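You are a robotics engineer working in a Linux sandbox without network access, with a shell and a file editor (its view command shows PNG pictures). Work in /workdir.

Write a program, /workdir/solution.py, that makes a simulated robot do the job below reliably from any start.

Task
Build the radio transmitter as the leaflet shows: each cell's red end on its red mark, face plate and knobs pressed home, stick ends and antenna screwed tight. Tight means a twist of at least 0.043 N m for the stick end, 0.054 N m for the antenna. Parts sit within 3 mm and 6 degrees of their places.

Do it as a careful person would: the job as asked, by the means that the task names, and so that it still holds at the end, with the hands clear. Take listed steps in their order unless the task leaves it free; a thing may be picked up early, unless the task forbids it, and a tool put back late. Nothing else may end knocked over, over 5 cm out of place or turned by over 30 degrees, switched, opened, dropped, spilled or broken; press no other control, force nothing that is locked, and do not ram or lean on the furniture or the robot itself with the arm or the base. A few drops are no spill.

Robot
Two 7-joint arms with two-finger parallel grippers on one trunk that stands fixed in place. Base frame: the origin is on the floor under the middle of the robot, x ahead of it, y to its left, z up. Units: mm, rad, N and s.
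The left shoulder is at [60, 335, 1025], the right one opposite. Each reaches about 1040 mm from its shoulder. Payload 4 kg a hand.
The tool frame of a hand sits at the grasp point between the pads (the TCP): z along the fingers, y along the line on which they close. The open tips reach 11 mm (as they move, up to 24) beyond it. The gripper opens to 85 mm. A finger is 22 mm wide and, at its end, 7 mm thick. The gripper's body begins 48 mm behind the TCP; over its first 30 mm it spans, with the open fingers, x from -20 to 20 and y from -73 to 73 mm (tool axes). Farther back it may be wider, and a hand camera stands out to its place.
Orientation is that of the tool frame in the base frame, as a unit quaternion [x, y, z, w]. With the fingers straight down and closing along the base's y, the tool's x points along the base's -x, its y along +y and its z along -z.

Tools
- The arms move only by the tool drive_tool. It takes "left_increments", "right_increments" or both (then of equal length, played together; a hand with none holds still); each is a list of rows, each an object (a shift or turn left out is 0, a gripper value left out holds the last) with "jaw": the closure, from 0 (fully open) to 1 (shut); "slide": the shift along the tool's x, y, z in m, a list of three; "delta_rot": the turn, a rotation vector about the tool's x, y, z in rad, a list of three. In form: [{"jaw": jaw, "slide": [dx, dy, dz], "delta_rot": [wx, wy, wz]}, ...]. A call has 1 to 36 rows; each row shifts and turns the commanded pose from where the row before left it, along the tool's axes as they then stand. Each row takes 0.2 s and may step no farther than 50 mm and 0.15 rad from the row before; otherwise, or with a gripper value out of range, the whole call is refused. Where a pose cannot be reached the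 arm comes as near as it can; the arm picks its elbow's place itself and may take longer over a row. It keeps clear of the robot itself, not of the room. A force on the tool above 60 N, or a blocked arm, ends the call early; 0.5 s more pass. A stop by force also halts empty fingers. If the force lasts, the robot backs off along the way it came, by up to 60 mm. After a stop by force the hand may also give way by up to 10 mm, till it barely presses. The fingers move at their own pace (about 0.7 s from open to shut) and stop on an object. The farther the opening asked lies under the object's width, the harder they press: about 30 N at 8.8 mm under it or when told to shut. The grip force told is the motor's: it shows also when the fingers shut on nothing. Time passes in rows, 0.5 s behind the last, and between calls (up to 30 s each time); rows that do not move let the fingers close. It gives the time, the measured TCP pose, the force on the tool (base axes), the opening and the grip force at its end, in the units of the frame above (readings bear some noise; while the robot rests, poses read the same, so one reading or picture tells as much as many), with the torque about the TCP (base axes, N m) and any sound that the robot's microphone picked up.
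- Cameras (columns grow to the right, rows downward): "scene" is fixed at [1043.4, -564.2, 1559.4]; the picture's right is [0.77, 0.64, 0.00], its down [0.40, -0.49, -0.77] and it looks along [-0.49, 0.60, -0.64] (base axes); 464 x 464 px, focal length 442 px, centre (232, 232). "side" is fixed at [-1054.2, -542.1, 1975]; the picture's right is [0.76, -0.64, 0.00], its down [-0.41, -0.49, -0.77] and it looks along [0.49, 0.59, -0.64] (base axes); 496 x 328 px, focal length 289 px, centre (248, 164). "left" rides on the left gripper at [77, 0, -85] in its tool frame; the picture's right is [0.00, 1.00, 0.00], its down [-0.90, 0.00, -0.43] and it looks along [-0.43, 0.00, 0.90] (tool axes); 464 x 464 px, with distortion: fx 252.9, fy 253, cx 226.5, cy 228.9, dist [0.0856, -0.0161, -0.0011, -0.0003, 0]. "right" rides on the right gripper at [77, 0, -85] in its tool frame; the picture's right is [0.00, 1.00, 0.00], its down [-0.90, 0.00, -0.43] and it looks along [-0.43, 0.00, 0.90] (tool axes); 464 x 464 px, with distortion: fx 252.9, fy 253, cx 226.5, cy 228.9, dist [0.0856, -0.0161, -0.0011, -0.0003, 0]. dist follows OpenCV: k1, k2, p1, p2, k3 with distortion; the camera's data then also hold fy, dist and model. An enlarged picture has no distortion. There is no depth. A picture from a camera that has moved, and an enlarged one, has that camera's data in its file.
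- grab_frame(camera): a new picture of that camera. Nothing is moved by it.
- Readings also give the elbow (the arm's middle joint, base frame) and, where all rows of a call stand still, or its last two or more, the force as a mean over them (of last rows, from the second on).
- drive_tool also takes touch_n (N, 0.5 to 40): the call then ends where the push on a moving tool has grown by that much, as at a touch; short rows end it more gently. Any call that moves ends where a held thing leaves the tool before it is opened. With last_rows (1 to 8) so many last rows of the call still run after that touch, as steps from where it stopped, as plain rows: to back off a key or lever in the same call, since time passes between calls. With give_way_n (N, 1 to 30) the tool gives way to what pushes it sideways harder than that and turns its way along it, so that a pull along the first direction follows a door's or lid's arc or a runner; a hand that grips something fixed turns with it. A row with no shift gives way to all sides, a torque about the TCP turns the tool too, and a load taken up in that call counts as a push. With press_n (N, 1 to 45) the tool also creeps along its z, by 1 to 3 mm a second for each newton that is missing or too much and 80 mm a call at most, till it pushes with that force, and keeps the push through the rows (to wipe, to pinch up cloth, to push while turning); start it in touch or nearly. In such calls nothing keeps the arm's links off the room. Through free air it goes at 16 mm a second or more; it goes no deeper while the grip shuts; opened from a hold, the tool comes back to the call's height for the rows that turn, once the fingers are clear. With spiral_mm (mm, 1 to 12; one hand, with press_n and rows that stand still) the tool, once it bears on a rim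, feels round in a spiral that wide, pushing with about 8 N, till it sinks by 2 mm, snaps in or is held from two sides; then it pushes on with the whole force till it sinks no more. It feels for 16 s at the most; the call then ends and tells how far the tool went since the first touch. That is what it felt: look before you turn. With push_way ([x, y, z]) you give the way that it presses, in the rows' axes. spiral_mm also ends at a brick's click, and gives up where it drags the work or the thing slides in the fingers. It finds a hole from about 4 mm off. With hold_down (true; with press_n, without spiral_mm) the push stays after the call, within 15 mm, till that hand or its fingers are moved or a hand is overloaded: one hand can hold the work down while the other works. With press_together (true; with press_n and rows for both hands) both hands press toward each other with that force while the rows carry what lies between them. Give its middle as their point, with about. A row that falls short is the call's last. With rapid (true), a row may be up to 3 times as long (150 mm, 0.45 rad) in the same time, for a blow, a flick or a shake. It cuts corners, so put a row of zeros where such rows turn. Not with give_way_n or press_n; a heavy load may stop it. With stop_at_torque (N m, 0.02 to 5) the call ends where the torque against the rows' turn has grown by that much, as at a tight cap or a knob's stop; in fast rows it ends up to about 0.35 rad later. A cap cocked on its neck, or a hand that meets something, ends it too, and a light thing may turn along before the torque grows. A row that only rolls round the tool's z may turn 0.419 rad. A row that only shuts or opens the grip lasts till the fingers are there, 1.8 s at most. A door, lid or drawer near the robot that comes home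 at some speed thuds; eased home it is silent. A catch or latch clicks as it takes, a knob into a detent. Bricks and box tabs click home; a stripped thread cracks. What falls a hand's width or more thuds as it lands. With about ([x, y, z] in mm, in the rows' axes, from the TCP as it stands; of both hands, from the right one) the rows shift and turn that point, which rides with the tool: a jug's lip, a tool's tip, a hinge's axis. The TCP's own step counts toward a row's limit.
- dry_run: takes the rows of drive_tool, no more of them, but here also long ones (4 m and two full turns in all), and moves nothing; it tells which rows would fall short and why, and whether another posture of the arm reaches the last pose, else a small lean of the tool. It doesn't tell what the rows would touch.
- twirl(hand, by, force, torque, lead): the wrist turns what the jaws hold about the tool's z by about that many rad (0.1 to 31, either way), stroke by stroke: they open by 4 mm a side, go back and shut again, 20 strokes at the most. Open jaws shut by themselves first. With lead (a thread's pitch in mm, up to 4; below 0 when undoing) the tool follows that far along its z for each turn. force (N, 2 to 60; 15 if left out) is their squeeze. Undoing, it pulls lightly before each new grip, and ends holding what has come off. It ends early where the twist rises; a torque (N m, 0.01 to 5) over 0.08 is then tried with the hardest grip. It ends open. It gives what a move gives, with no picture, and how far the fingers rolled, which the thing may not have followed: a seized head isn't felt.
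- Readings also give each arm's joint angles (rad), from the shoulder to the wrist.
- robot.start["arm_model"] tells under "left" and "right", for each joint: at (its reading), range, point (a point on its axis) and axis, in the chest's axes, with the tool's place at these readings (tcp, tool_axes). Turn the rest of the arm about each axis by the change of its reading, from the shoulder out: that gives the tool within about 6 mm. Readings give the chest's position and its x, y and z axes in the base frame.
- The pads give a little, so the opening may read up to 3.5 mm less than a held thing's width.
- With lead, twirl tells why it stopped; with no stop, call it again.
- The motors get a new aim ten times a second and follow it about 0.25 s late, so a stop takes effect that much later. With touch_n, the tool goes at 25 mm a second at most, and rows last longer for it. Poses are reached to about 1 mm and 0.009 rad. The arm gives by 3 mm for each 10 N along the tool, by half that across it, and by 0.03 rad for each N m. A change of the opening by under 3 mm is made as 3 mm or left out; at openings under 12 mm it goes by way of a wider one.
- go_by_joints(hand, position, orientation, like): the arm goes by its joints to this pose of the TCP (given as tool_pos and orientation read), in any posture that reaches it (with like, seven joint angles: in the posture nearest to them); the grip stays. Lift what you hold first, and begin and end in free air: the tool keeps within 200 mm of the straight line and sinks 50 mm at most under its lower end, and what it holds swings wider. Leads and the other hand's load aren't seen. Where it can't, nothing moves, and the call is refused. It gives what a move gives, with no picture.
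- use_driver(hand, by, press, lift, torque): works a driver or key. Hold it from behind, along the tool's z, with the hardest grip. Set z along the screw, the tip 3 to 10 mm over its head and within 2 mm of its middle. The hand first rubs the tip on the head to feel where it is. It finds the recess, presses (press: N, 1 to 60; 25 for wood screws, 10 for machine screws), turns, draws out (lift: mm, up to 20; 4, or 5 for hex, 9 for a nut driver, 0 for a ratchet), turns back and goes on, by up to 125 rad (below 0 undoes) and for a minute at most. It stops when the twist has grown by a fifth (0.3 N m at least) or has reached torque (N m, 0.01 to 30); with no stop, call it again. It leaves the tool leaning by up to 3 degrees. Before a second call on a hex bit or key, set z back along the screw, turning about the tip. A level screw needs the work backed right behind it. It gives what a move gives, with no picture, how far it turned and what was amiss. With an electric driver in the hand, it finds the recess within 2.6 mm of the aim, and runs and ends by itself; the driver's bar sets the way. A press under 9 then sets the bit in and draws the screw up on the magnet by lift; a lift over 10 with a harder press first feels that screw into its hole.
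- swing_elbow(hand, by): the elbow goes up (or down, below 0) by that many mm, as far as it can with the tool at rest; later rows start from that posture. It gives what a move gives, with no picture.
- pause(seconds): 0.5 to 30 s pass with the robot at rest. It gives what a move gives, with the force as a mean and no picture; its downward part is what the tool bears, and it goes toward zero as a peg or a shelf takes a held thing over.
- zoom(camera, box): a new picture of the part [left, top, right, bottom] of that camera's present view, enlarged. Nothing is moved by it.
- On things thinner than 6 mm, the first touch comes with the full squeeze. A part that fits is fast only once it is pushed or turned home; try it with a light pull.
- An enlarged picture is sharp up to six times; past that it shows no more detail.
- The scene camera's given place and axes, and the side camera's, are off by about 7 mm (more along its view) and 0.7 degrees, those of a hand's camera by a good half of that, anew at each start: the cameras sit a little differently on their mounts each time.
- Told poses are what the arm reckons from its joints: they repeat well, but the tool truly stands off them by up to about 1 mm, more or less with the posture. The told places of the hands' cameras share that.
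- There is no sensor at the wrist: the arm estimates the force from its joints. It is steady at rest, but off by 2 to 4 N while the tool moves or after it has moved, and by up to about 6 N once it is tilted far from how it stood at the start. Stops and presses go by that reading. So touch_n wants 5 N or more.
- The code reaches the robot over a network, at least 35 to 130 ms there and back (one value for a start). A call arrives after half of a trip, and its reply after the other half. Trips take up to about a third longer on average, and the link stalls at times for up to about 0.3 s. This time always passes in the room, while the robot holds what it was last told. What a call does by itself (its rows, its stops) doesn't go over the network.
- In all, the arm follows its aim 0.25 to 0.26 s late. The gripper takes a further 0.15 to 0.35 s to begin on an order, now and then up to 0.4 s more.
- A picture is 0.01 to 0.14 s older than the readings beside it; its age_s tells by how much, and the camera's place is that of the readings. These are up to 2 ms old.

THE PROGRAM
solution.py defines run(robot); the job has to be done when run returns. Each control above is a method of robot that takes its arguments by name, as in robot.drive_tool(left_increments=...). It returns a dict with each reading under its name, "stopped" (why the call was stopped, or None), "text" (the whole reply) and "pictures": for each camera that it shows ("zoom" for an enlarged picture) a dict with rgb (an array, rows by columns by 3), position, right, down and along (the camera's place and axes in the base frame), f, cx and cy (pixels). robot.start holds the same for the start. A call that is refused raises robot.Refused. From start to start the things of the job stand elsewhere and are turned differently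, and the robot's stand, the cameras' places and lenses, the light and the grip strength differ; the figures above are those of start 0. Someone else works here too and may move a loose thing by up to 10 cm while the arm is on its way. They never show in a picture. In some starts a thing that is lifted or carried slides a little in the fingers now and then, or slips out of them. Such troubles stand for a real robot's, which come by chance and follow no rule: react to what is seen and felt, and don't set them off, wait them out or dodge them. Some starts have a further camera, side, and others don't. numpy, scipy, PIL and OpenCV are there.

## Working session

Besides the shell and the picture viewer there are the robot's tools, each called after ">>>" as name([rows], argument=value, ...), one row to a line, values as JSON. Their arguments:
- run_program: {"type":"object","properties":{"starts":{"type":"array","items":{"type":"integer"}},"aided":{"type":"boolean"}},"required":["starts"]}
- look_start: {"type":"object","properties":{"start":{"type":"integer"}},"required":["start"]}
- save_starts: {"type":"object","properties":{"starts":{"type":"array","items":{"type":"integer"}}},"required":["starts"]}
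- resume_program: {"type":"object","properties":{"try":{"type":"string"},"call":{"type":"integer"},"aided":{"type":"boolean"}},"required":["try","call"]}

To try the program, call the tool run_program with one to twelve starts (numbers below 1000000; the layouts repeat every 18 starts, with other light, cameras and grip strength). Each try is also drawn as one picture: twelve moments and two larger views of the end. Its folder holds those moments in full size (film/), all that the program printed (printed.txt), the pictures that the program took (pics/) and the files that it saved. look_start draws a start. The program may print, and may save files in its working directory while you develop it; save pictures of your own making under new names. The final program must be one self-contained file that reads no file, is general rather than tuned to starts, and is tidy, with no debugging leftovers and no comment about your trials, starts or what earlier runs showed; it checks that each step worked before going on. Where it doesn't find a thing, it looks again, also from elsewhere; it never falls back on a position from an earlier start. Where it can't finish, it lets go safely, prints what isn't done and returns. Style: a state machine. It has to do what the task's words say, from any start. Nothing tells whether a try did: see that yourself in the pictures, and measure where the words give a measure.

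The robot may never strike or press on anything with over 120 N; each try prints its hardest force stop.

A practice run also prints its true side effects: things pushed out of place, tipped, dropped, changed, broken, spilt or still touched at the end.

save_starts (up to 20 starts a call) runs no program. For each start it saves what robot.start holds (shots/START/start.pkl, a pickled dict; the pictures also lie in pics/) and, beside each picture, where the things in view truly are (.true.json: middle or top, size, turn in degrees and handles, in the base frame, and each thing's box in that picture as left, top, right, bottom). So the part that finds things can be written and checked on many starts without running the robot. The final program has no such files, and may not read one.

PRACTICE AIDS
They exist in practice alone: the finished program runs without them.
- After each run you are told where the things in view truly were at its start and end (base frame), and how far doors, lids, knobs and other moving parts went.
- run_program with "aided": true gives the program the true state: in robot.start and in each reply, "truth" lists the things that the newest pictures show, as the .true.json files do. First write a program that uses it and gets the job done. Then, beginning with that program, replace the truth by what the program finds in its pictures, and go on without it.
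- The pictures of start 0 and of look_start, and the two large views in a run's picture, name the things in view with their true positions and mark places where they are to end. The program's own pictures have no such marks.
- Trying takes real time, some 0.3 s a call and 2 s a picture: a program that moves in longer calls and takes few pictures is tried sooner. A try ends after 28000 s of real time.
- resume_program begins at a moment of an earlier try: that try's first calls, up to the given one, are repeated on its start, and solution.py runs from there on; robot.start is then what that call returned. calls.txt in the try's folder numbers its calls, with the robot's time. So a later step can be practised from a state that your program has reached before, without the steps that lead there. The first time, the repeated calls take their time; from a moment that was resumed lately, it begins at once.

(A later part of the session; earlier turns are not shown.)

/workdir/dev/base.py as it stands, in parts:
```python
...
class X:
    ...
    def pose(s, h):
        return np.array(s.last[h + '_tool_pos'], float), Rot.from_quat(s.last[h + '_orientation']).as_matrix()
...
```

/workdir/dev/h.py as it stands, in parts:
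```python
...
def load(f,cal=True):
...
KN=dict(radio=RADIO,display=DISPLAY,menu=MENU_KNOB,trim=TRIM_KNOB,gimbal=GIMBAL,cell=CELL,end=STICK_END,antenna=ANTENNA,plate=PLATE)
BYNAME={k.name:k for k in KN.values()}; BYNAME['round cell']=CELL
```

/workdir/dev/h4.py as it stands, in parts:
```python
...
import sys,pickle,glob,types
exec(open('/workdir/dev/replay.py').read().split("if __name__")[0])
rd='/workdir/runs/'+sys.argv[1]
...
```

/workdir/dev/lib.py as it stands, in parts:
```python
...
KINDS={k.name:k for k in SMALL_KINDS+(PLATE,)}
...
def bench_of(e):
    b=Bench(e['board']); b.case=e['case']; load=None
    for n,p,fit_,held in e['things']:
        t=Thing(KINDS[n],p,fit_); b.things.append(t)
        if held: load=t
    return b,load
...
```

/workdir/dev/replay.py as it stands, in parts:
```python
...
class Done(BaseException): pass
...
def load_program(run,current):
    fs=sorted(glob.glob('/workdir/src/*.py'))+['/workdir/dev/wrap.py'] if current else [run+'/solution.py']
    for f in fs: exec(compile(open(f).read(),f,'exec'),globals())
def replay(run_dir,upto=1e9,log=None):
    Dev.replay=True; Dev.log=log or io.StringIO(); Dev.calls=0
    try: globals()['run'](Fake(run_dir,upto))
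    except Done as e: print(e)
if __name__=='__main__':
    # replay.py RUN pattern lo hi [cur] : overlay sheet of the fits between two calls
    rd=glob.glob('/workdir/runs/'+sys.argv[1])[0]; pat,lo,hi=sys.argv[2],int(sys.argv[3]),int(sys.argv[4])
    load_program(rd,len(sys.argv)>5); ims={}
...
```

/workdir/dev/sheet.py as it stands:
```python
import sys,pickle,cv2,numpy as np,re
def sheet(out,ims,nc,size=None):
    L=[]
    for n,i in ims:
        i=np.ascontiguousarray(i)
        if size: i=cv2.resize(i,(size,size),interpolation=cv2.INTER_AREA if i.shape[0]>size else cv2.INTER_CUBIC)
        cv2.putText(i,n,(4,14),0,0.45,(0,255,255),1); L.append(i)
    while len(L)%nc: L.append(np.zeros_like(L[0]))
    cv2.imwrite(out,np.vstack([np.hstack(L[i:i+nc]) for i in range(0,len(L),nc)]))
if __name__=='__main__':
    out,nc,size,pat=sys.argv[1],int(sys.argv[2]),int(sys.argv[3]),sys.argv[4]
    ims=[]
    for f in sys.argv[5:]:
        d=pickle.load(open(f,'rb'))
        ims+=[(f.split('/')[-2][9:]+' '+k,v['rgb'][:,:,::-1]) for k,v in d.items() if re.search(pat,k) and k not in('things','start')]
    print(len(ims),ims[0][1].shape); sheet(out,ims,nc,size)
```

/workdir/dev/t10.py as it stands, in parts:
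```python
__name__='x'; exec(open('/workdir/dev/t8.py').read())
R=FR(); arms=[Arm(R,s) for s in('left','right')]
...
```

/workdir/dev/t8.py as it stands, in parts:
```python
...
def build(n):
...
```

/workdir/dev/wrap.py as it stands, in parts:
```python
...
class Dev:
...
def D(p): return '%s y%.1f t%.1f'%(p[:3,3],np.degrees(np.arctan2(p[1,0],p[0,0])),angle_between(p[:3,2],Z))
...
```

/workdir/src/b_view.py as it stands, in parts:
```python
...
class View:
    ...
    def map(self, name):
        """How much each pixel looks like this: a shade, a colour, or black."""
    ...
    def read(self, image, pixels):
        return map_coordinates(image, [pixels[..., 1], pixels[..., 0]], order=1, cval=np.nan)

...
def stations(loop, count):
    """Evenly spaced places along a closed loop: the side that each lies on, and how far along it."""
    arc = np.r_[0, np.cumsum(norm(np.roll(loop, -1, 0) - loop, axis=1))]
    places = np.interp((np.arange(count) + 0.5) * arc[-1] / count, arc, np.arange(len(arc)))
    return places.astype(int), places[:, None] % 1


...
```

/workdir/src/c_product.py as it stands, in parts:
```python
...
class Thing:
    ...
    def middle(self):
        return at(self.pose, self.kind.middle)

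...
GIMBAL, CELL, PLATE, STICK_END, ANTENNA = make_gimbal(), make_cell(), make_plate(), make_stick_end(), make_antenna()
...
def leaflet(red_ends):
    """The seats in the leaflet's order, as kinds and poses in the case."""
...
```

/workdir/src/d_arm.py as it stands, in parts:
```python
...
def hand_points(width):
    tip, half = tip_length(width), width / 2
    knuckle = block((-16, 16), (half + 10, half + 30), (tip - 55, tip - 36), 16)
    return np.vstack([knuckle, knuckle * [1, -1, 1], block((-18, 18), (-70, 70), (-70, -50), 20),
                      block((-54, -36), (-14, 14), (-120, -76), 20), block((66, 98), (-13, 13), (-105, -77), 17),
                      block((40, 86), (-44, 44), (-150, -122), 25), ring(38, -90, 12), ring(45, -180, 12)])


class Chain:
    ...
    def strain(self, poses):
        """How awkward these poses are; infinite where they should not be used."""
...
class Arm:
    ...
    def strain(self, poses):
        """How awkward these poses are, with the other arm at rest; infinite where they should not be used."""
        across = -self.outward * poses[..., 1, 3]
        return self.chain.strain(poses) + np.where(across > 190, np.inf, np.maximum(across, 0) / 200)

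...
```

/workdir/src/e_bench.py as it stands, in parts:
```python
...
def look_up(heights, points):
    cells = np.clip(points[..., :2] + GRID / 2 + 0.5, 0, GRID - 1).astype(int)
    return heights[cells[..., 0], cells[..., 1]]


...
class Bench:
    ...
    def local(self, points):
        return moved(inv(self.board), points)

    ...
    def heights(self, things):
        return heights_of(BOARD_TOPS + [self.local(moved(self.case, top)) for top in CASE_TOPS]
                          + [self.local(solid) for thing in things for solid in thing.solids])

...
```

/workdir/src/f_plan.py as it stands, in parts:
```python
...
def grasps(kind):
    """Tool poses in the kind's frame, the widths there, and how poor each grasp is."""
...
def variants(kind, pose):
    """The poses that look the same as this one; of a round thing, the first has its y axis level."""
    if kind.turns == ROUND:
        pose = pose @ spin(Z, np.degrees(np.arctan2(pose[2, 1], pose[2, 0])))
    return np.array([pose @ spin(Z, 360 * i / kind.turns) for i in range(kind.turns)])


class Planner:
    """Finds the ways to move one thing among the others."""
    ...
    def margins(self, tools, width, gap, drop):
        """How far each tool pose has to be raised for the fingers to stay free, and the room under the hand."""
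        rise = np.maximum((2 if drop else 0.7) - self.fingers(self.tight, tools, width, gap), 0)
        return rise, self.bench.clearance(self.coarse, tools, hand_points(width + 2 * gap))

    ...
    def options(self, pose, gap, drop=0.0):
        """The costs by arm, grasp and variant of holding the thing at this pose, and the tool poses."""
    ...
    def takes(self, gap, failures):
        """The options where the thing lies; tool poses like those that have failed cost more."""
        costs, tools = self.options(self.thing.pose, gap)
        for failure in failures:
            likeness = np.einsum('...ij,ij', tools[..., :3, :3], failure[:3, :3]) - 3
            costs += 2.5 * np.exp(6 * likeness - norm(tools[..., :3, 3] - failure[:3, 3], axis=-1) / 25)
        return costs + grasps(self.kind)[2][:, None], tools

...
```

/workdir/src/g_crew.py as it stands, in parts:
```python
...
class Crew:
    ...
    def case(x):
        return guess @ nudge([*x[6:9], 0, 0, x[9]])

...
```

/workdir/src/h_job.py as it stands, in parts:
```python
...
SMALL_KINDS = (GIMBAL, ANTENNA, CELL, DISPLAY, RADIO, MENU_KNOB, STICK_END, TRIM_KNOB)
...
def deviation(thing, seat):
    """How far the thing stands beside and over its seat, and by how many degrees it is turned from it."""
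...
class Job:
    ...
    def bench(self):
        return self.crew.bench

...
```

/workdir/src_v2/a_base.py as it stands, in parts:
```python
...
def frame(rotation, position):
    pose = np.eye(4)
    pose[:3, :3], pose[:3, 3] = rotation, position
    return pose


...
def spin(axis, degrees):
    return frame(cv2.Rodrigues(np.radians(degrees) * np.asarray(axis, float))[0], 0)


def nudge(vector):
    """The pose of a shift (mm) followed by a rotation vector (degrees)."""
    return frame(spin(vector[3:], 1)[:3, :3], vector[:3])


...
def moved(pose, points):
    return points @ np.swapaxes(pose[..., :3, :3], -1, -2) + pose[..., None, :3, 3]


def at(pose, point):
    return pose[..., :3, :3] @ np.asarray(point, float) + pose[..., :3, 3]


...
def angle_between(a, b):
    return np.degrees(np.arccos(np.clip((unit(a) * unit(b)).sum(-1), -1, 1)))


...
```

View /workdir/v/a.png

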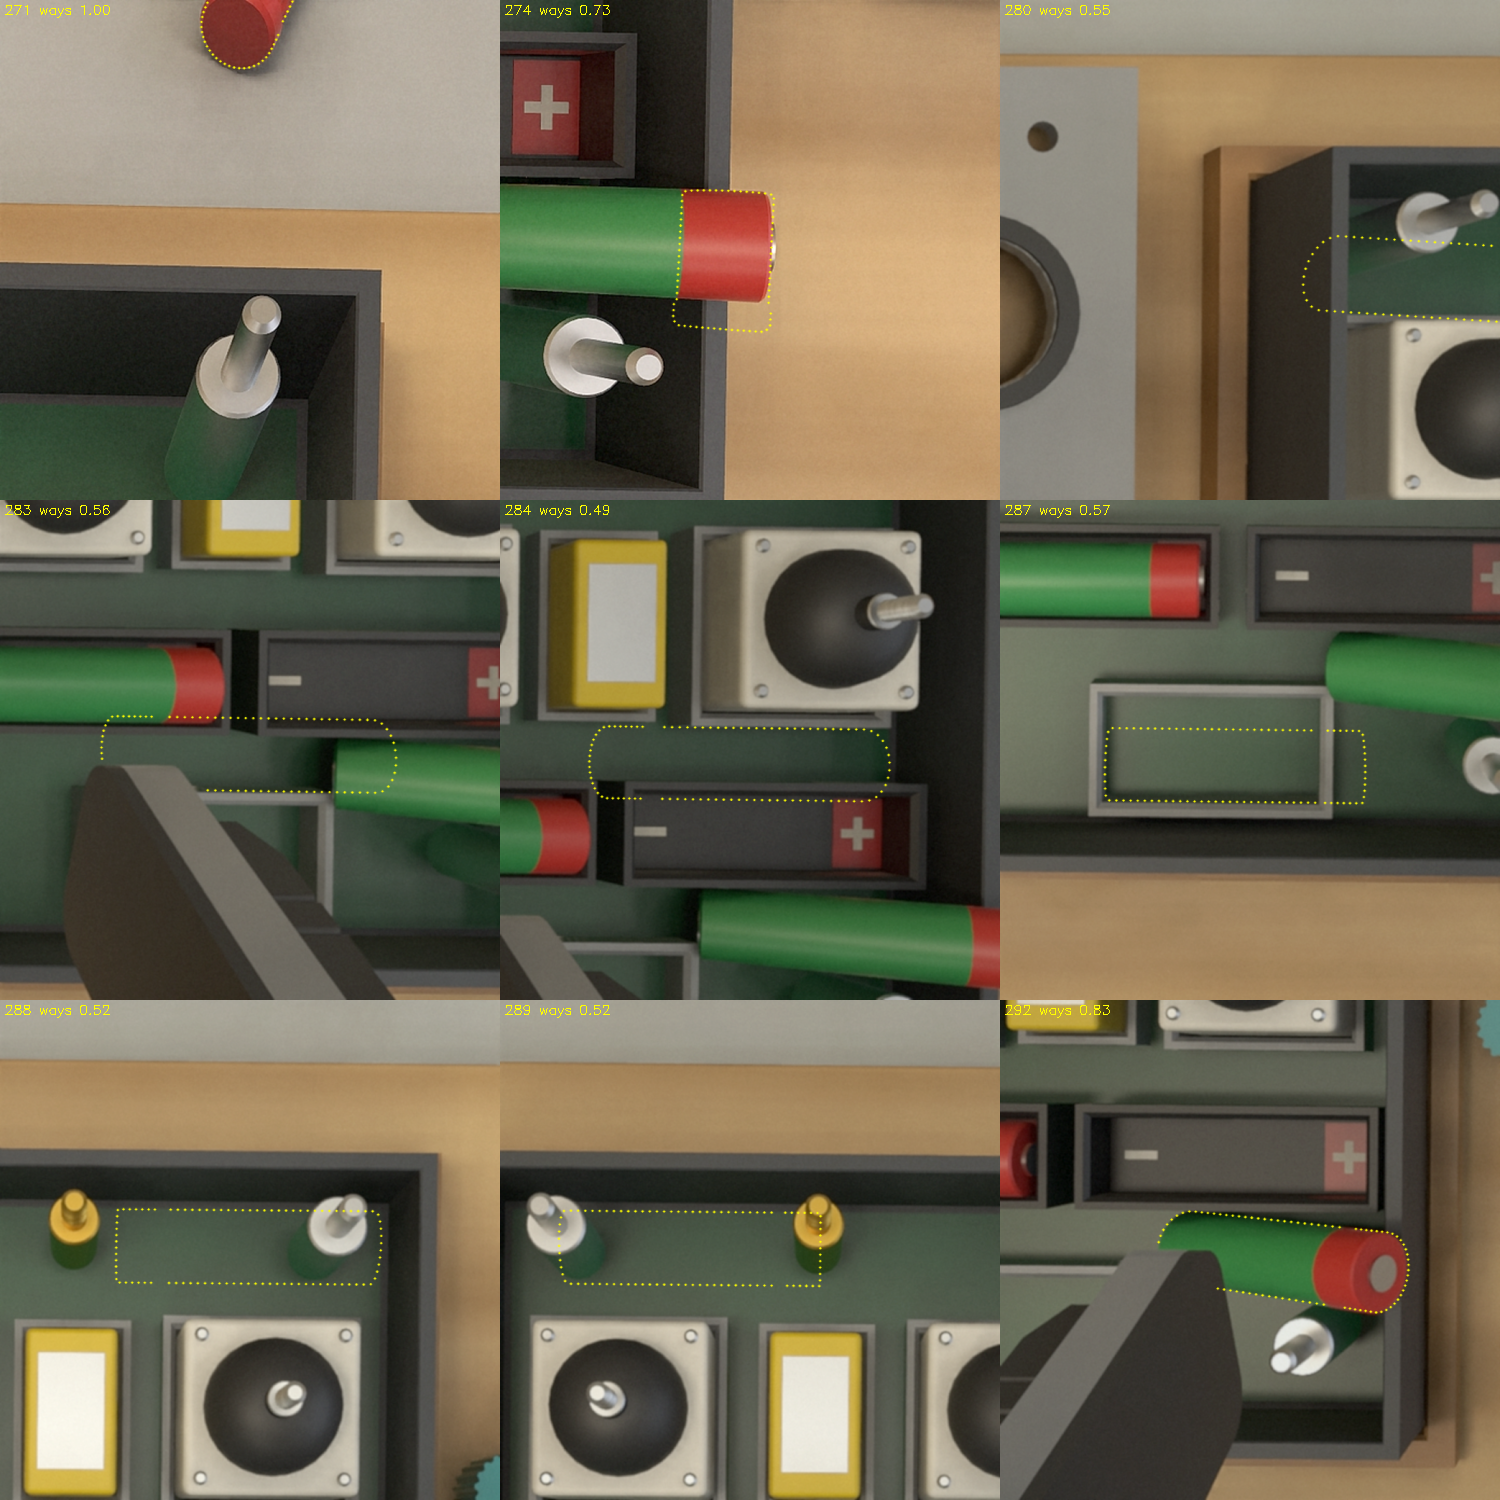

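```bash
cd /workdir && cat > dev/h5.py <<'EOF'
# h5.py RUN CALL : saves bench, arms, thing and seat at the first next_move at or after this call
import sys,pickle,glob,types
exec(open('/workdir/dev/replay.py').read().split("if __name__")[0])
rd='/workdir/runs/'+sys.argv[1]
load_program(rd,False)
_n=next_move
def next_move(arms,bench,thing,seat,failures):
    if Dev.calls>=int(sys.argv[2]):
        pickle.dump(dict(case=bench.case,board=bench.board,things=[(t.kind.name,t.pose.copy(),t.fitted,t is thing) for t in bench.things],seat=seat,failures=failures,mounts=[a.mount for a in arms]),open('/workdir/bench/p_%s_%s.pkl'%tuple(sys.argv[1:3]),'wb')); raise Done('saved')
    return _n(arms,bench,thing,seat,failures)
replay(rd)
EOF
grep -B3 -m1 'SETBACK' runs/025_start77/log.txt | head -3 | cut -c1-80; python dev/h5.py 025_start77 195 | tail -1 & python dev/h5.py 025_start82 296 | tail -1; wait; cat dev/t8.py
```

```text
    .l n10 [ 562.9 -154.1  885.7] e[-0.4  0.4 -0.8] a0.2 F[ 1.3 -0.5  1.3] w85.2
   ways cell 2 1.11 [ 570.4 -214.6  760.6] y-90.0 t90.0 TRUE d[ 0.4  1.4 -0.4] y
PLAN #192 t339 cell
saved
saved
exec(open('/workdir/dev/h.py').read())
import re,ast
class FR:
    def __init__(s): s.start=pickle.load(open('/workdir/shots/0/start.pkl','rb'))
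def layout(n):
    txt=open('/workdir/v/all.txt').read().split('== ')[n+1].split('\n')[1:]; out=[]
    for l in txt:
        m=re.match(r'\s+(.*?) (\[.*?\]) (\[.*?\]) (\S+) (\S+) (\[.*?\])',l)
        if m and m[1] in BYNAME: out.append((BYNAME[m[1]],np.array(ast.literal_eval(m[2])),float(m[4]),float(m[5]),ast.literal_eval(m[6])))
    return out
def build(n):
    L=layout(n); y0=[l for l in L if l[0] is PLATE][0][1][1]-205; B=Bench(shift(685,y0,752)); rng=np.random.default_rng(n)
    for k,c,yaw,tilt,zr in L:
        R=spin(Z,yaw+90)
        if k is CELL: R=spin(Z,yaw)@LYING
        elif k is PLATE: R=np.eye(4)
        elif k is GIMBAL and tilt>5:
            loc=c-[665,y0,0]; w=X*np.sign(loc[0]) if abs(loc[0])/145>abs(loc[1])/300 else Y*np.sign(loc[1]); R=spin(np.cross(Z,w),tilt)@R
        elif k is RADIO and tilt>5: R=R@spin(X,tilt)
        elif tilt>5: R=spin(Z,yaw)@spin(Y,tilt)
        p=shift(c-at(R,k.middle))@R; p=shift(0,0,(zr[0]+1 if k is GIMBAL and tilt>5 else 740 if zr[0]<746 else 752)-moved(p,k.points)[:,2].min())@p
        B.things.append(Thing(k,p))
    return B
def td(t): return 'lean%.0f%s r%.0f'%(angle_between(t[:3,2],-Z),'f' if t[2,0]>0.05 else 'n' if t[2,0]<-0.05 else '',np.degrees(np.arcsin(abs(t[2,1]))))
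CL=heights_of([ring(23+4,47,24,(-95,375)),ring(19+4,87,24,(-20,375)),ring(19+4,87,24,(55,375)),oblong(122,108+4,29,(-42,-432)),oblong(150,100+4,47,(260,-410))]); CL[CL==TABLE]=-50
if __name__=='__main__':
  R=FR(); arms=[Arm(R,s) for s in('left','right')]
  for n in map(int,sys.argv[1].split(',')):
    B=build(n); print('==',n,B.case[1,3]); t0=time.time()
    for kind,seat in leaflet([-1,-1]):
        seat=B.case@seat; c=[t for t in B.things if t.kind is kind and not t.fitted]
        if not c: print('   missing',kind.name); B.things.append(Thing(kind,seat,True)); continue
        th=min(c,key=lambda t:norm(t.middle-seat[:3,3])); s='%s %s t%.0f:'%(kind.name[:9],np.round(th.middle[:2]-[685,B.case[1,3]]).astype(int),angle_between(th.pose[:3,2],Z)); odd=False; th0=th.middle
        for hop in range(5):
            try: m=next_move(arms,B,th,seat,[])
            except Setback: s+=' NO PLAN'; odd=True; break
            t=m.thing; t.pose=m.put@inv(m.take)@t.pose; gap=m.gap
            s+=' %s%s w%d%s %s>%s c%.1f'%('' if t is th else '!'+t.kind.name,m.arm.side[0],m.width,'' if gap==5 else '!',td(m.take),td(m.put),m.cost)
            odd|=gap!=5
            cl=B.clearance(CL,m.take,np.vstack([hand_points(m.width+2*gap),finger_points(m.width+2*gap)]))
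            if cl<8: s+=' CLUTTER %.0f'%cl; odd=True
            if m.to_seat: break
            s+=' @%s t%.0f |'%(np.round(t.middle[:2]-[685,B.case[1,3]]).astype(int),angle_between(t.pose[:3,2],Z)); odd=True
        P=Planner(arms,B,th)
        th.pose=seat; th.fitted=True
        try:
            if kind.fastening=='screw': a,t,ang=P.stroke(seat); s+=' stroke %s %s %d'%(a.side[0],td(t),ang)
            if kind.fastening=='press': a,t=P.push(seat); s+=' push %s %s'%(a.side[0],td(t))
        except Setback as e: s+=' '+str(e); odd=True
        if (odd and (len(s.split('|'))>2 or re.search('!|NO|CLUT',s) or th0[0]>780)) or len(sys.argv)>2: print('  ',s)
    print('   %.1fs'%(time.time()-t0))
```

```bash
cd /workdir && cat >> dev/lib.py <<'EOF'
class FR:
    def __init__(s): s.start=pickle.load(open('/workdir/shots/0/start.pkl','rb'))
def td(t): return 'lean%.0f%s r%.0f'%(angle_between(t[:3,2],-Z),'f' if t[2,0]>0.05 else 'n' if t[2,0]<-0.05 else '',np.degrees(np.arcsin(abs(t[2,1]))))
def case_of(name):
    e=pickle.load(open('/workdir/bench/p_%s.pkl'%name,'rb')); b,thing=bench_of(e); R=FR()
    return [Arm(R,s) for s in('left','right')],b,thing,e['seat']
def md(m): return '%s %s w%d g%.1f %s>%s c%.1f seat=%s put%s'%(m.thing.kind.name,m.arm.side[0],m.width,m.gap,td(m.take),td(m.put),m.cost,m.to_seat,np.round(m.put[:3,3]))
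EOF
cat > dev/t41.py <<'EOF'
exec(open('/workdir/dev/lib.py').read())
arms,b,thing,seat=case_of('025_start77_195')
for t in b.things: print(t.kind.name,np.round(t.middle),t.fitted)
P=Planner(arms,b,thing)
c,tools=P.takes(5,[]); c2,t2=P.options(seat,2,7)
g=grasps(CELL)[0]
for a in range(2):
    print('take',a,sorted({round(np.degrees(np.arctan2(tools[i,j,1,0],tools[i,j,0,0]))/30)*30 for i,j in zip(*np.where(np.isfinite(c[a])))}),np.isfinite(c[a].min(1)).sum())
    print('seat',a,sorted({round(np.degrees(np.arctan2(t2[i,j,1,0],t2[i,j,0,0]))/30)*30 for i,j in zip(*np.where(np.isfinite(c2[a])))}),np.isfinite(c2[a].min(1)).sum())
print({tuple(np.round(at(s,CELL.middle))) for s in P.stations()},len(P.stations()))
EOF
python dev/t41.py
```

```text
face plate [710. 251. 775.] False
menu knob [543. 162. 760.] False
stick end [558.   4. 759.] False
trim knob [541. 271. 760.] False
trim knob [570. 355. 748.] False
stick gimbal [717.   0. 782.] True
cell [665.  87. 771.] True
display module [ 699. -149.  765.] False
radio module [715.  47. 766.] True
stick end [ 632. -211.  759.] False
antenna [562. -81. 796.] False
cell [ 570. -215.  761.] False
stick gimbal [716.  94. 782.] True
take 0 [] 0
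seat 0 [] 0
take 1 [-180, 0] 14
seat 1 [] 0
{(np.float64(754.0), np.float64(-91.0), np.float64(761.0)), (np.float64(577.0), np.float64(304.0), np.float64(761.0)), (np.float64(604.0), np.float64(-100.0), np.float64(761.0)), (np.float64(679.0), np.float64(-87.0), np.float64(761.0)), (np.float64(645.0), np.float64(-163.0), np.float64(761.0)), (np.float64(560.0), np.float64(211.0), np.float64(761.0))} 64
```

```bash
cd /workdir && cat > dev/t41.py <<'EOF'
exec(open('/workdir/dev/lib.py').read())
arms,b,thing,seat=case_of('025_start77_195')
P=Planner(arms,b,thing)
poses=grasps(CELL)[0]; tools=(variants(CELL,seat)@poses[:,None]).reshape(-1,4,4)
tools=tools[(tools[:,2,2]<-0.8)&(abs(tools[:,2,1])<0.1)]
rise,hand=P.margins(tools,18,2,7)
print(b.case,b.board)
for t,r,h in list(zip(tools,rise,hand))[:30:2]: print(td(t),t[:3,3],t[:2,0],round(r,1),round(h,1),[float(np.round(a.strain(t),1)) for a in arms])
t=tools[0]; pts=moved(t,hand_points(22)); l=b.local(pts); d=l[:,2]-look_up(P.coarse,l); print(pts[d.argmin()],hand_points(22)[d.argmin()],d.min())
EOF
python dev/t41.py
```

```text
[[  1.    -0.01  -0.   685.94]
 [  0.01   1.    -0.    46.97]
 [  0.     0.     1.   751.61]
 [  0.     0.     0.     1.  ]] [[  1.    -0.     0.   684.72]
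 [  0.     1.     0.    45.55]
 [  0.     0.     1.   751.73]
 [  0.     0.     0.     1.  ]]
lean26n r0 [665.24  16.1  790.09] [-0.01  0.9 ] 11.0 -0.2 [0.0, inf]
lean26n r0 [665.24  16.53 790.99] [-0.01  0.9 ] 10.1 7.8 [0.0, inf]
lean26n r0 [665.23  16.96 791.9 ] [-0.01  0.9 ] 9.2 15.6 [0.0, inf]
lean13n r0 [665.29  11.51 791.69] [-0.01  0.98] 8.9 -1.1 [0.0, inf]
lean13n r0 [665.28  11.95 793.64] [-0.01  0.98] 7.0 0.8 [0.0, inf]
lean0 r0 [665.34   6.68 793.22] [-0.01  1.  ] 5.6 -2.9 [0.1, 0.3]
lean13f r0 [665.39   1.85 791.67] [-0.01  0.97] 9.0 -4.7 [inf, 0.0]
lean13f r0 [665.39   1.4  793.62] [-0.01  0.97] 7.0 -2.8 [inf, 0.0]
lean26f r0 [665.38   2.17 792.43] [-0.01  0.9 ] 8.7 -4.8 [inf, 0.0]
lean26f r0 [665.39   1.15 793.04] [-0.01  0.9 ] 8.1 -4.2 [inf, 0.0]
lean26f r0 [665.4    0.13 793.66] [-0.01  0.9 ] 7.5 -3.6 [inf, 0.0]
lean26n r0 [665.38   2.17 792.43] [ 0.01 -0.9 ] 8.7 -4.8 [inf, 0.0]
lean26n r0 [665.39   1.15 793.04] [ 0.01 -0.9 ] 8.1 -4.2 [inf, 0.0]
lean26n r0 [665.4    0.13 793.66] [ 0.01 -0.9 ] 7.5 -3.6 [inf, 0.0]
lean13n r0 [665.39   1.62 792.64] [ 0.01 -0.97] 8.0 -3.7 [inf, 0.0]
[706.34   7.02 807.33] [-16.    41.   -11.44] -0.19334548867414014
```

```bash
cd /workdir && cat > dev/t42.py <<'EOF'
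# Monte Carlo of dropped poses: t42.py make N | t42.py test lo hi [kind]
exec(open('/workdir/dev/lib.py').read())
import re,ast,time
from scipy.spatial import ConvexHull
BYNAME={('round cell' if k is CELL else k.name):k for k in KINDS.values()}
src=open('/workdir/dev/t8.py').read(); exec(src[src.index('def layout'):src.index('def td')])
def surface(kind,rng):
    out=[]
    for s in kind.solids:
        h=ConvexHull(s)
        for tri in s[h.simplices]:
            a=norm(np.cross(tri[1]-tri[0],tri[2]-tri[0]))/2; n=rng.poisson(a/5)
            out.append(rng.dirichlet([1,1,1],n)@tri)
        out.append(s[h.vertices])
        if len(s)==8:
            for i in range(8):
                for j in range(i):
                    if (s[i]!=s[j]).sum()==1: out.append(np.linspace(s[i],s[j],15))
    return np.vstack(out)
def settle(B,H,kind,pts,xy,R,rng):
    com=kind.middle*[1,1,0.65 if kind is GIMBAL else 0.85 if kind is ANTENNA else 1]; p=pts-com
    def height(R,xy):
        q=p@np.swapaxes(R,-1,-2); q[...,:2]+=xy[...,None,:]
        return (look_up(H,q)-q[...,2]).max(-1)
    z=height(R,xy)
    for it in range(160):
        a=6 if it<100 else 1.5
        Rs=Rotation.from_rotvec(np.radians(rng.normal(0,a,(24,3))*[1,1,0.3])).as_matrix()@R; xs=xy+rng.normal(0,a/6,(24,2))
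        zs=height(Rs,xs); i=(zs+0.05*norm(xs-xy,axis=1)).argmin()
        if zs[i]<z-0.01: R,xy,z=Rs[i],xs[i],zs[i]
    return B.board@frame(R,np.r_[xy,z]-R@com)
def scene(n,stepno):
    B=build(n); steps=leaflet([-1,-1] if n%2 else [1,-1])
    for i,(kind,seat) in enumerate(steps[:stepno+1]):
        seat=B.case@seat; c=[t for t in B.things if t.kind is kind and not t.fitted]
        if not c: c=[Thing(kind,seat)]; B.things+=c
        th=min(c,key=lambda t:norm(t.middle-seat[:3,3]))
        if i<stepno: th.pose=seat; th.fitted=True
    return B,th,seat
if sys.argv[1]=='make':
    rng=np.random.default_rng(0); S={k:surface(k,rng) for k in SMALL_KINDS}; out=[]
    for j in range(int(sys.argv[2])):
        n=rng.integers(18); st=[0,1,2,3,4,5,7,8,9,10,11,12][j%12]; B,th,seat=scene(n,st); H=B.heights([t for t in B.things if t is not th])
        a,b=B.local(th.middle[None])[0,:2],B.local(seat[None,:3,3])[0,:2]; xy=a+(b-a)*rng.uniform(0.3,1)+rng.normal(0,15,2)
        R=(Rotation.random(random_state=rng).as_matrix() if rng.random()<0.5 else (spin(Z,rng.uniform(0,360))@nudge(np.r_[0,0,0,rng.normal(0,12,3)])@seat)[:3,:3])
        out.append((n,st,settle(B,H,th.kind,S[th.kind],xy,R,rng)))
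    pickle.dump(out,open('/workdir/bench/drops.pkl','wb'))
else:
    R=FR(); arms=[Arm(R,s) for s in('left','right')]; D=pickle.load(open('/workdir/bench/drops.pkl','rb'))
    ids=list(range(int(sys.argv[2]),int(sys.argv[3]))) if len(sys.argv)>3 else list(map(int,sys.argv[2].split(',')))
    bad=[]; t0=time.time(); nm=0
    for j in ids:
        n,st,pose=D[j]; B,th,seat=scene(n,st); th.pose=pose; s=''
        be,ov,an=deviation(th,seat)
        if be<3.5 and an<5 and ov<12: continue
        for hop in range(6):
            try: m=next_move(arms,B,th,seat,[]); nm+=1
            except Setback: s+=' NO PLAN'; break
            m.thing.pose=m.put@inv(m.take)@m.thing.pose; s+=' | '+md(m)
            if m.to_seat: break
        else: s+=' LOOP'
        if 'NO PLAN' in s or 'LOOP' in s or len(sys.argv)==3:
            bad+=[j]*('NO PLAN' in s or 'LOOP' in s); print(j,th.kind.name,'L%d s%d'%(n,st),np.round(B.local(at(pose,th.kind.middle)[None])[0]),'axis',pose[:3,2],s[:230],flush=True)
    print('bad',len(bad),'of',len(ids),','.join(map(str,bad)),'%.1fs/move'%((time.time()-t0)/max(nm,1)))
EOF
time python dev/t42.py make 360; (python dev/t42.py test 0 180 > v/o1.txt 2>&1 &); python dev/t42.py test 180 360 > v/o2.txt 2>&1; sleep 20; cat v/o1.txt v/o2.txt | cut -c1-120
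```

```text
1 stick gimbal L7 s1 [-59.  58.  35.] axis [0.03 0.28 0.96]  NO PLAN
12 radio module L10 s0 [  1. -60.  34.] axis [-0.84 -0.39 -0.38]  NO PLAN
21 trim knob L2 s10 [-92. 108.   8.] axis [-0.83  0.56 -0.  ]  NO PLAN
27 cell L4 s3 [-24. -66.  29.] axis [1.   0.06 0.01]  NO PLAN
39 cell L10 s3 [-50. -53.  23.] axis [-0.73  0.6  -0.33]  NO PLAN
40 cell L6 s4 [ -33. -107.    9.] axis [ 1.   -0.06  0.  ]  NO PLAN
49 stick gimbal L9 s1 [53. 25. 36.] axis [-0.68 -0.72  0.14]  NO PLAN
51 cell L15 s3 [ -83. -110.    9.] axis [-1.    0.01  0.  ]  NO PLAN
59 antenna L14 s12 [  81. -113.    7.] axis [-0.94 -0.35 -0.01]  NO PLAN
63 cell L0 s3 [-24. -69.  29.] axis [1.   0.05 0.01]  NO PLAN
71 antenna L2 s12 [138. -36.  -5.] axis [-0.06 -1.   -0.01]  NO PLAN
88 cell L4 s4 [-44. -63.  36.] axis [ 0. -0. -1.]  NO PLAN
95 antenna L2 s12 [ 59. -54.  43.] axis [ 0.48  0.88 -0.01]  NO PLAN
99 cell L6 s3 [ -77. -105.    9.] axis [-1.    0.02 -0.  ]  NO PLAN
101 display module L4 s5 [-54. -44.  33.] axis [-0.38 -0.06  0.92]  NO PLAN
108 radio module L16 s0 [ 16. -69.  25.] axis [0.02 1.   0.  ]  NO PLAN
122 stick gimbal L1 s2 [  64. -116.   21.] axis [-0.98  0.22 -0.  ]  NO PLAN
123 cell L11 s3 [-114.  -62.    9.] axis [-0.05  1.   -0.  ]  NO PLAN
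124 cell L16 s4 [-49. -53.  23.] axis [ 0.73 -0.6   0.33]  NO PLAN
126 stick end L6 s7 [  43. -108.    7.] axis [-0.85  0.53  0.05]  NO PLAN
131 antenna L6 s12 [ 88. -52.  43.] axis [ 0.88 -0.48 -0.01]  NO PLAN
132 radio module L4 s0 [ 31. -57.  15.] axis [ 0.02 -1.    0.  ]  NO PLAN
137 display module L9 s5 [ -41. -124.   13.] axis [-0. -0. -1.]  NO PLAN
139 stick end L14 s8 [  67. -108.    7.] axis [-0.79 -0.61  0.05]  NO PLAN
144 radio module L3 s0 [ 38. -47.  15.] axis [-0.  0. -1.]  NO PLAN
148 cell L9 s4 [-63.  -3.  19.] axis [-0.21  0.96 -0.19]  NO PLAN
155 antenna L2 s12 [109. -10.   7.] axis [ 0.03  1.   -0.01]  NO PLAN
159 cell L2 s3 [-59. -39.  20.] axis [ 0.52 -0.83 -0.21]  NO PLAN
166 trim knob L15 s11 [-44. 108.   8.] axis [ 0.6 -0.8 -0. ]  NO PLAN
167 antenna L17 s12 [  75. -106.    7.] axis [-0.99  0.13 -0.01]  NO PLAN
172 cell L4 s4 [-51. -40.  23.] axis [0.93 0.21 0.32]  NO PLAN
175 stick end L4 s8 [  90. -110.    7.] axis [-0.05  1.    0.05]  NO PLAN
179 antenna L9 s12 [  48. -108.    7.] axis [ 0.99 -0.1  -0.01]  NO PLAN
bad 33 of 180 1,12,21,27,39,40,49,51,59,63,71,88,95,99,101,108,122,123,124,126,131,132,137,139,144,148,155,159,166,167,1
183 cell L7 s3 [-67.  10.  18.] axis [ 0.05 -0.98 -0.18]  NO PLAN
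185 display module L3 s5 [-55. -40.  29.] axis [-0.5   0.01  0.87]  NO PLAN
194 stick gimbal L11 s2 [  36. -116.   17.] axis [ 0.79  0.23 -0.57]  NO PLAN
195 cell L16 s3 [-50. -52.  23.] axis [-0.76  0.56 -0.33]  NO PLAN
203 antenna L17 s12 [117. -84.   7.] axis [ 0.38  0.92 -0.01]  NO PLAN
226 trim knob L9 s11 [26. 18. 44.] axis [ 0.36 -0.93 -0.  ]  NO PLAN
231 cell L3 s3 [-64.  -6.  19.] axis [ 0.16 -0.97  0.19]  NO PLAN
232 cell L3 s4 [ -49. -105.    9.] axis [1.   0.03 0.  ]  NO PLAN
234 stick end L16 s7 [-28. 108.   7.] axis [0.88 0.47 0.05]  NO PLAN
239 antenna L0 s12 [ 66. -49.  45.] axis [-0.89 -0.45  0.06]  NO PLAN
242 stick gimbal L3 s2 [  90. -119.   21.] axis [-0.98 -0.2   0.  ]  NO PLAN
249 trim knob L16 s10 [112.  56.   8.] axis [ 0.99 -0.14  0.  ]  NO PLAN
251 antenna L3 s12 [  62. -110.    7.] axis [ 0.98  0.22 -0.01]  NO PLAN
253 stick gimbal L3 s1 [159.   1.   5.] axis [ 0.81  0.17 -0.57]  NO PLAN
255 cell L6 s3 [ -80. -108.    9.] axis [ 1.    0.06 -0.  ]  NO PLAN
280 cell L5 s4 [-43. -54.  27.] axis [-0.24  0.85 -0.47]  NO PLAN
287 antenna L8 s12 [ 75. -35.  43.] axis [ 0.96 -0.28 -0.01]  NO PLAN
288 radio module L15 s0 [  54. -170.   11.] axis [-0. -0. -1.]  NO PLAN
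289 stick gimbal L2 s1 [57. 36. 40.] axis [ 0.05 -0.    1.  ]  NO PLAN
299 antenna L3 s12 [  85. -113.    7.] axis [-0.92 -0.4  -0.01]  NO PLAN
304 cell L4 s4 [-51. -51.  22.] axis [ 0.8  -0.51  0.32]  NO PLAN
311 antenna L8 s12 [111. -57.   7.] axis [-0.05  1.   -0.01]  NO PLAN
312 radio module L1 s0 [   6. -121.   11.] axis [ 0.  0. -1.]  NO PLAN
313 stick gimbal L11 s1 [152.  17.   9.] axis [ 0.03 -1.   -0.  ]  NO PLAN
315 cell L0 s3 [ -48. -128.    9.] axis [-0.5  -0.86  0.  ]  NO PLAN
327 cell L3 s3 [-65. -44.  28.] axis [-0.77 -0.37  0.52]  NO PLAN
328 cell L4 s4 [ -63. -108.    9.] axis [ 1.   -0.07 -0.  ]  NO PLAN
337 stick gimbal L4 s1 [-44. -45.  39.] axis [ 0.55 -0.77  0.33]  NO PLAN
339 cell L12 s3 [-59. -39.  19.] axis [ 0.53 -0.82 -0.21]  NO PLAN
347 antenna L14 s12 [  73. -105.    7.] axis [-1.   -0.04 -0.01]  NO PLAN
354 stick end L7 s7 [-74. 107.   7.] axis [-0.96  0.28  0.05]  NO PLAN
bad 31 of 180 183,185,194,195,203,226,231,232,234,239,242,249,251,253,255,280,287,288,289,299,304,311,312,313,315,327,32
real	1m3.579s
user	1m3.604s
sys	0m0.135s
```

```bash
cd /workdir; wc -l src/*; ls; ls dev; cat dev/build.sh
```

```text
  114 src/a_base.py
  265 src/b_view.py
  167 src/c_product.py
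  230 src/d_arm.py
  215 src/e_bench.py
  208 src/f_plan.py
  200 src/g_crew.py
  464 src/h_job.py
 1863 total
__pycache__
bench
dev
pics
runs
shots
solution.py
src
src_v1
src_v2
start0
v
__pycache__
ba1.py
ba2.py
base.py
bm.py
brief.sh
build.sh
collect.py
dv.py
ed.py
edit1.py
edit2.py
ex.py
geo1.py
geo2.py
geo3.py
h.py
h2.py
h3.py
h4.py
h5.py
harvest.py
kin.py
lib.py
limit.py
mont.py
ortho.py
p1.pkl
p_case.pkl
p_case2.pkl
poses.pkl
rep.py
replay.py
seg.sh
sheet.py
t1.py
t10.py
t11.py
t12.py
t13.py
t14.py
t15.py
t16.py
t17.py
t18.py
t19.py
t2.py
t20.py
t21.py
t22.py
t3.py
t30.py
t31.py
t32.py
t33.py
t34.py
t35.py
t36.py
t37.py
t38.py
t39.py
t4.py
t40.py
t41.py
t42.py
t5.py
t6.py
t7.py
t8.py
t9.py
tr.py
wrap.py
x_press.py
xarm.py
#!/bin/sh
cd /workdir; if [ "$1" = final ]; then cat src/*.py > solution.py; else cat src/*.py dev/wrap.py $1 > solution.py; fi; python -m py_compile solution.py && wc -l solution.py
```

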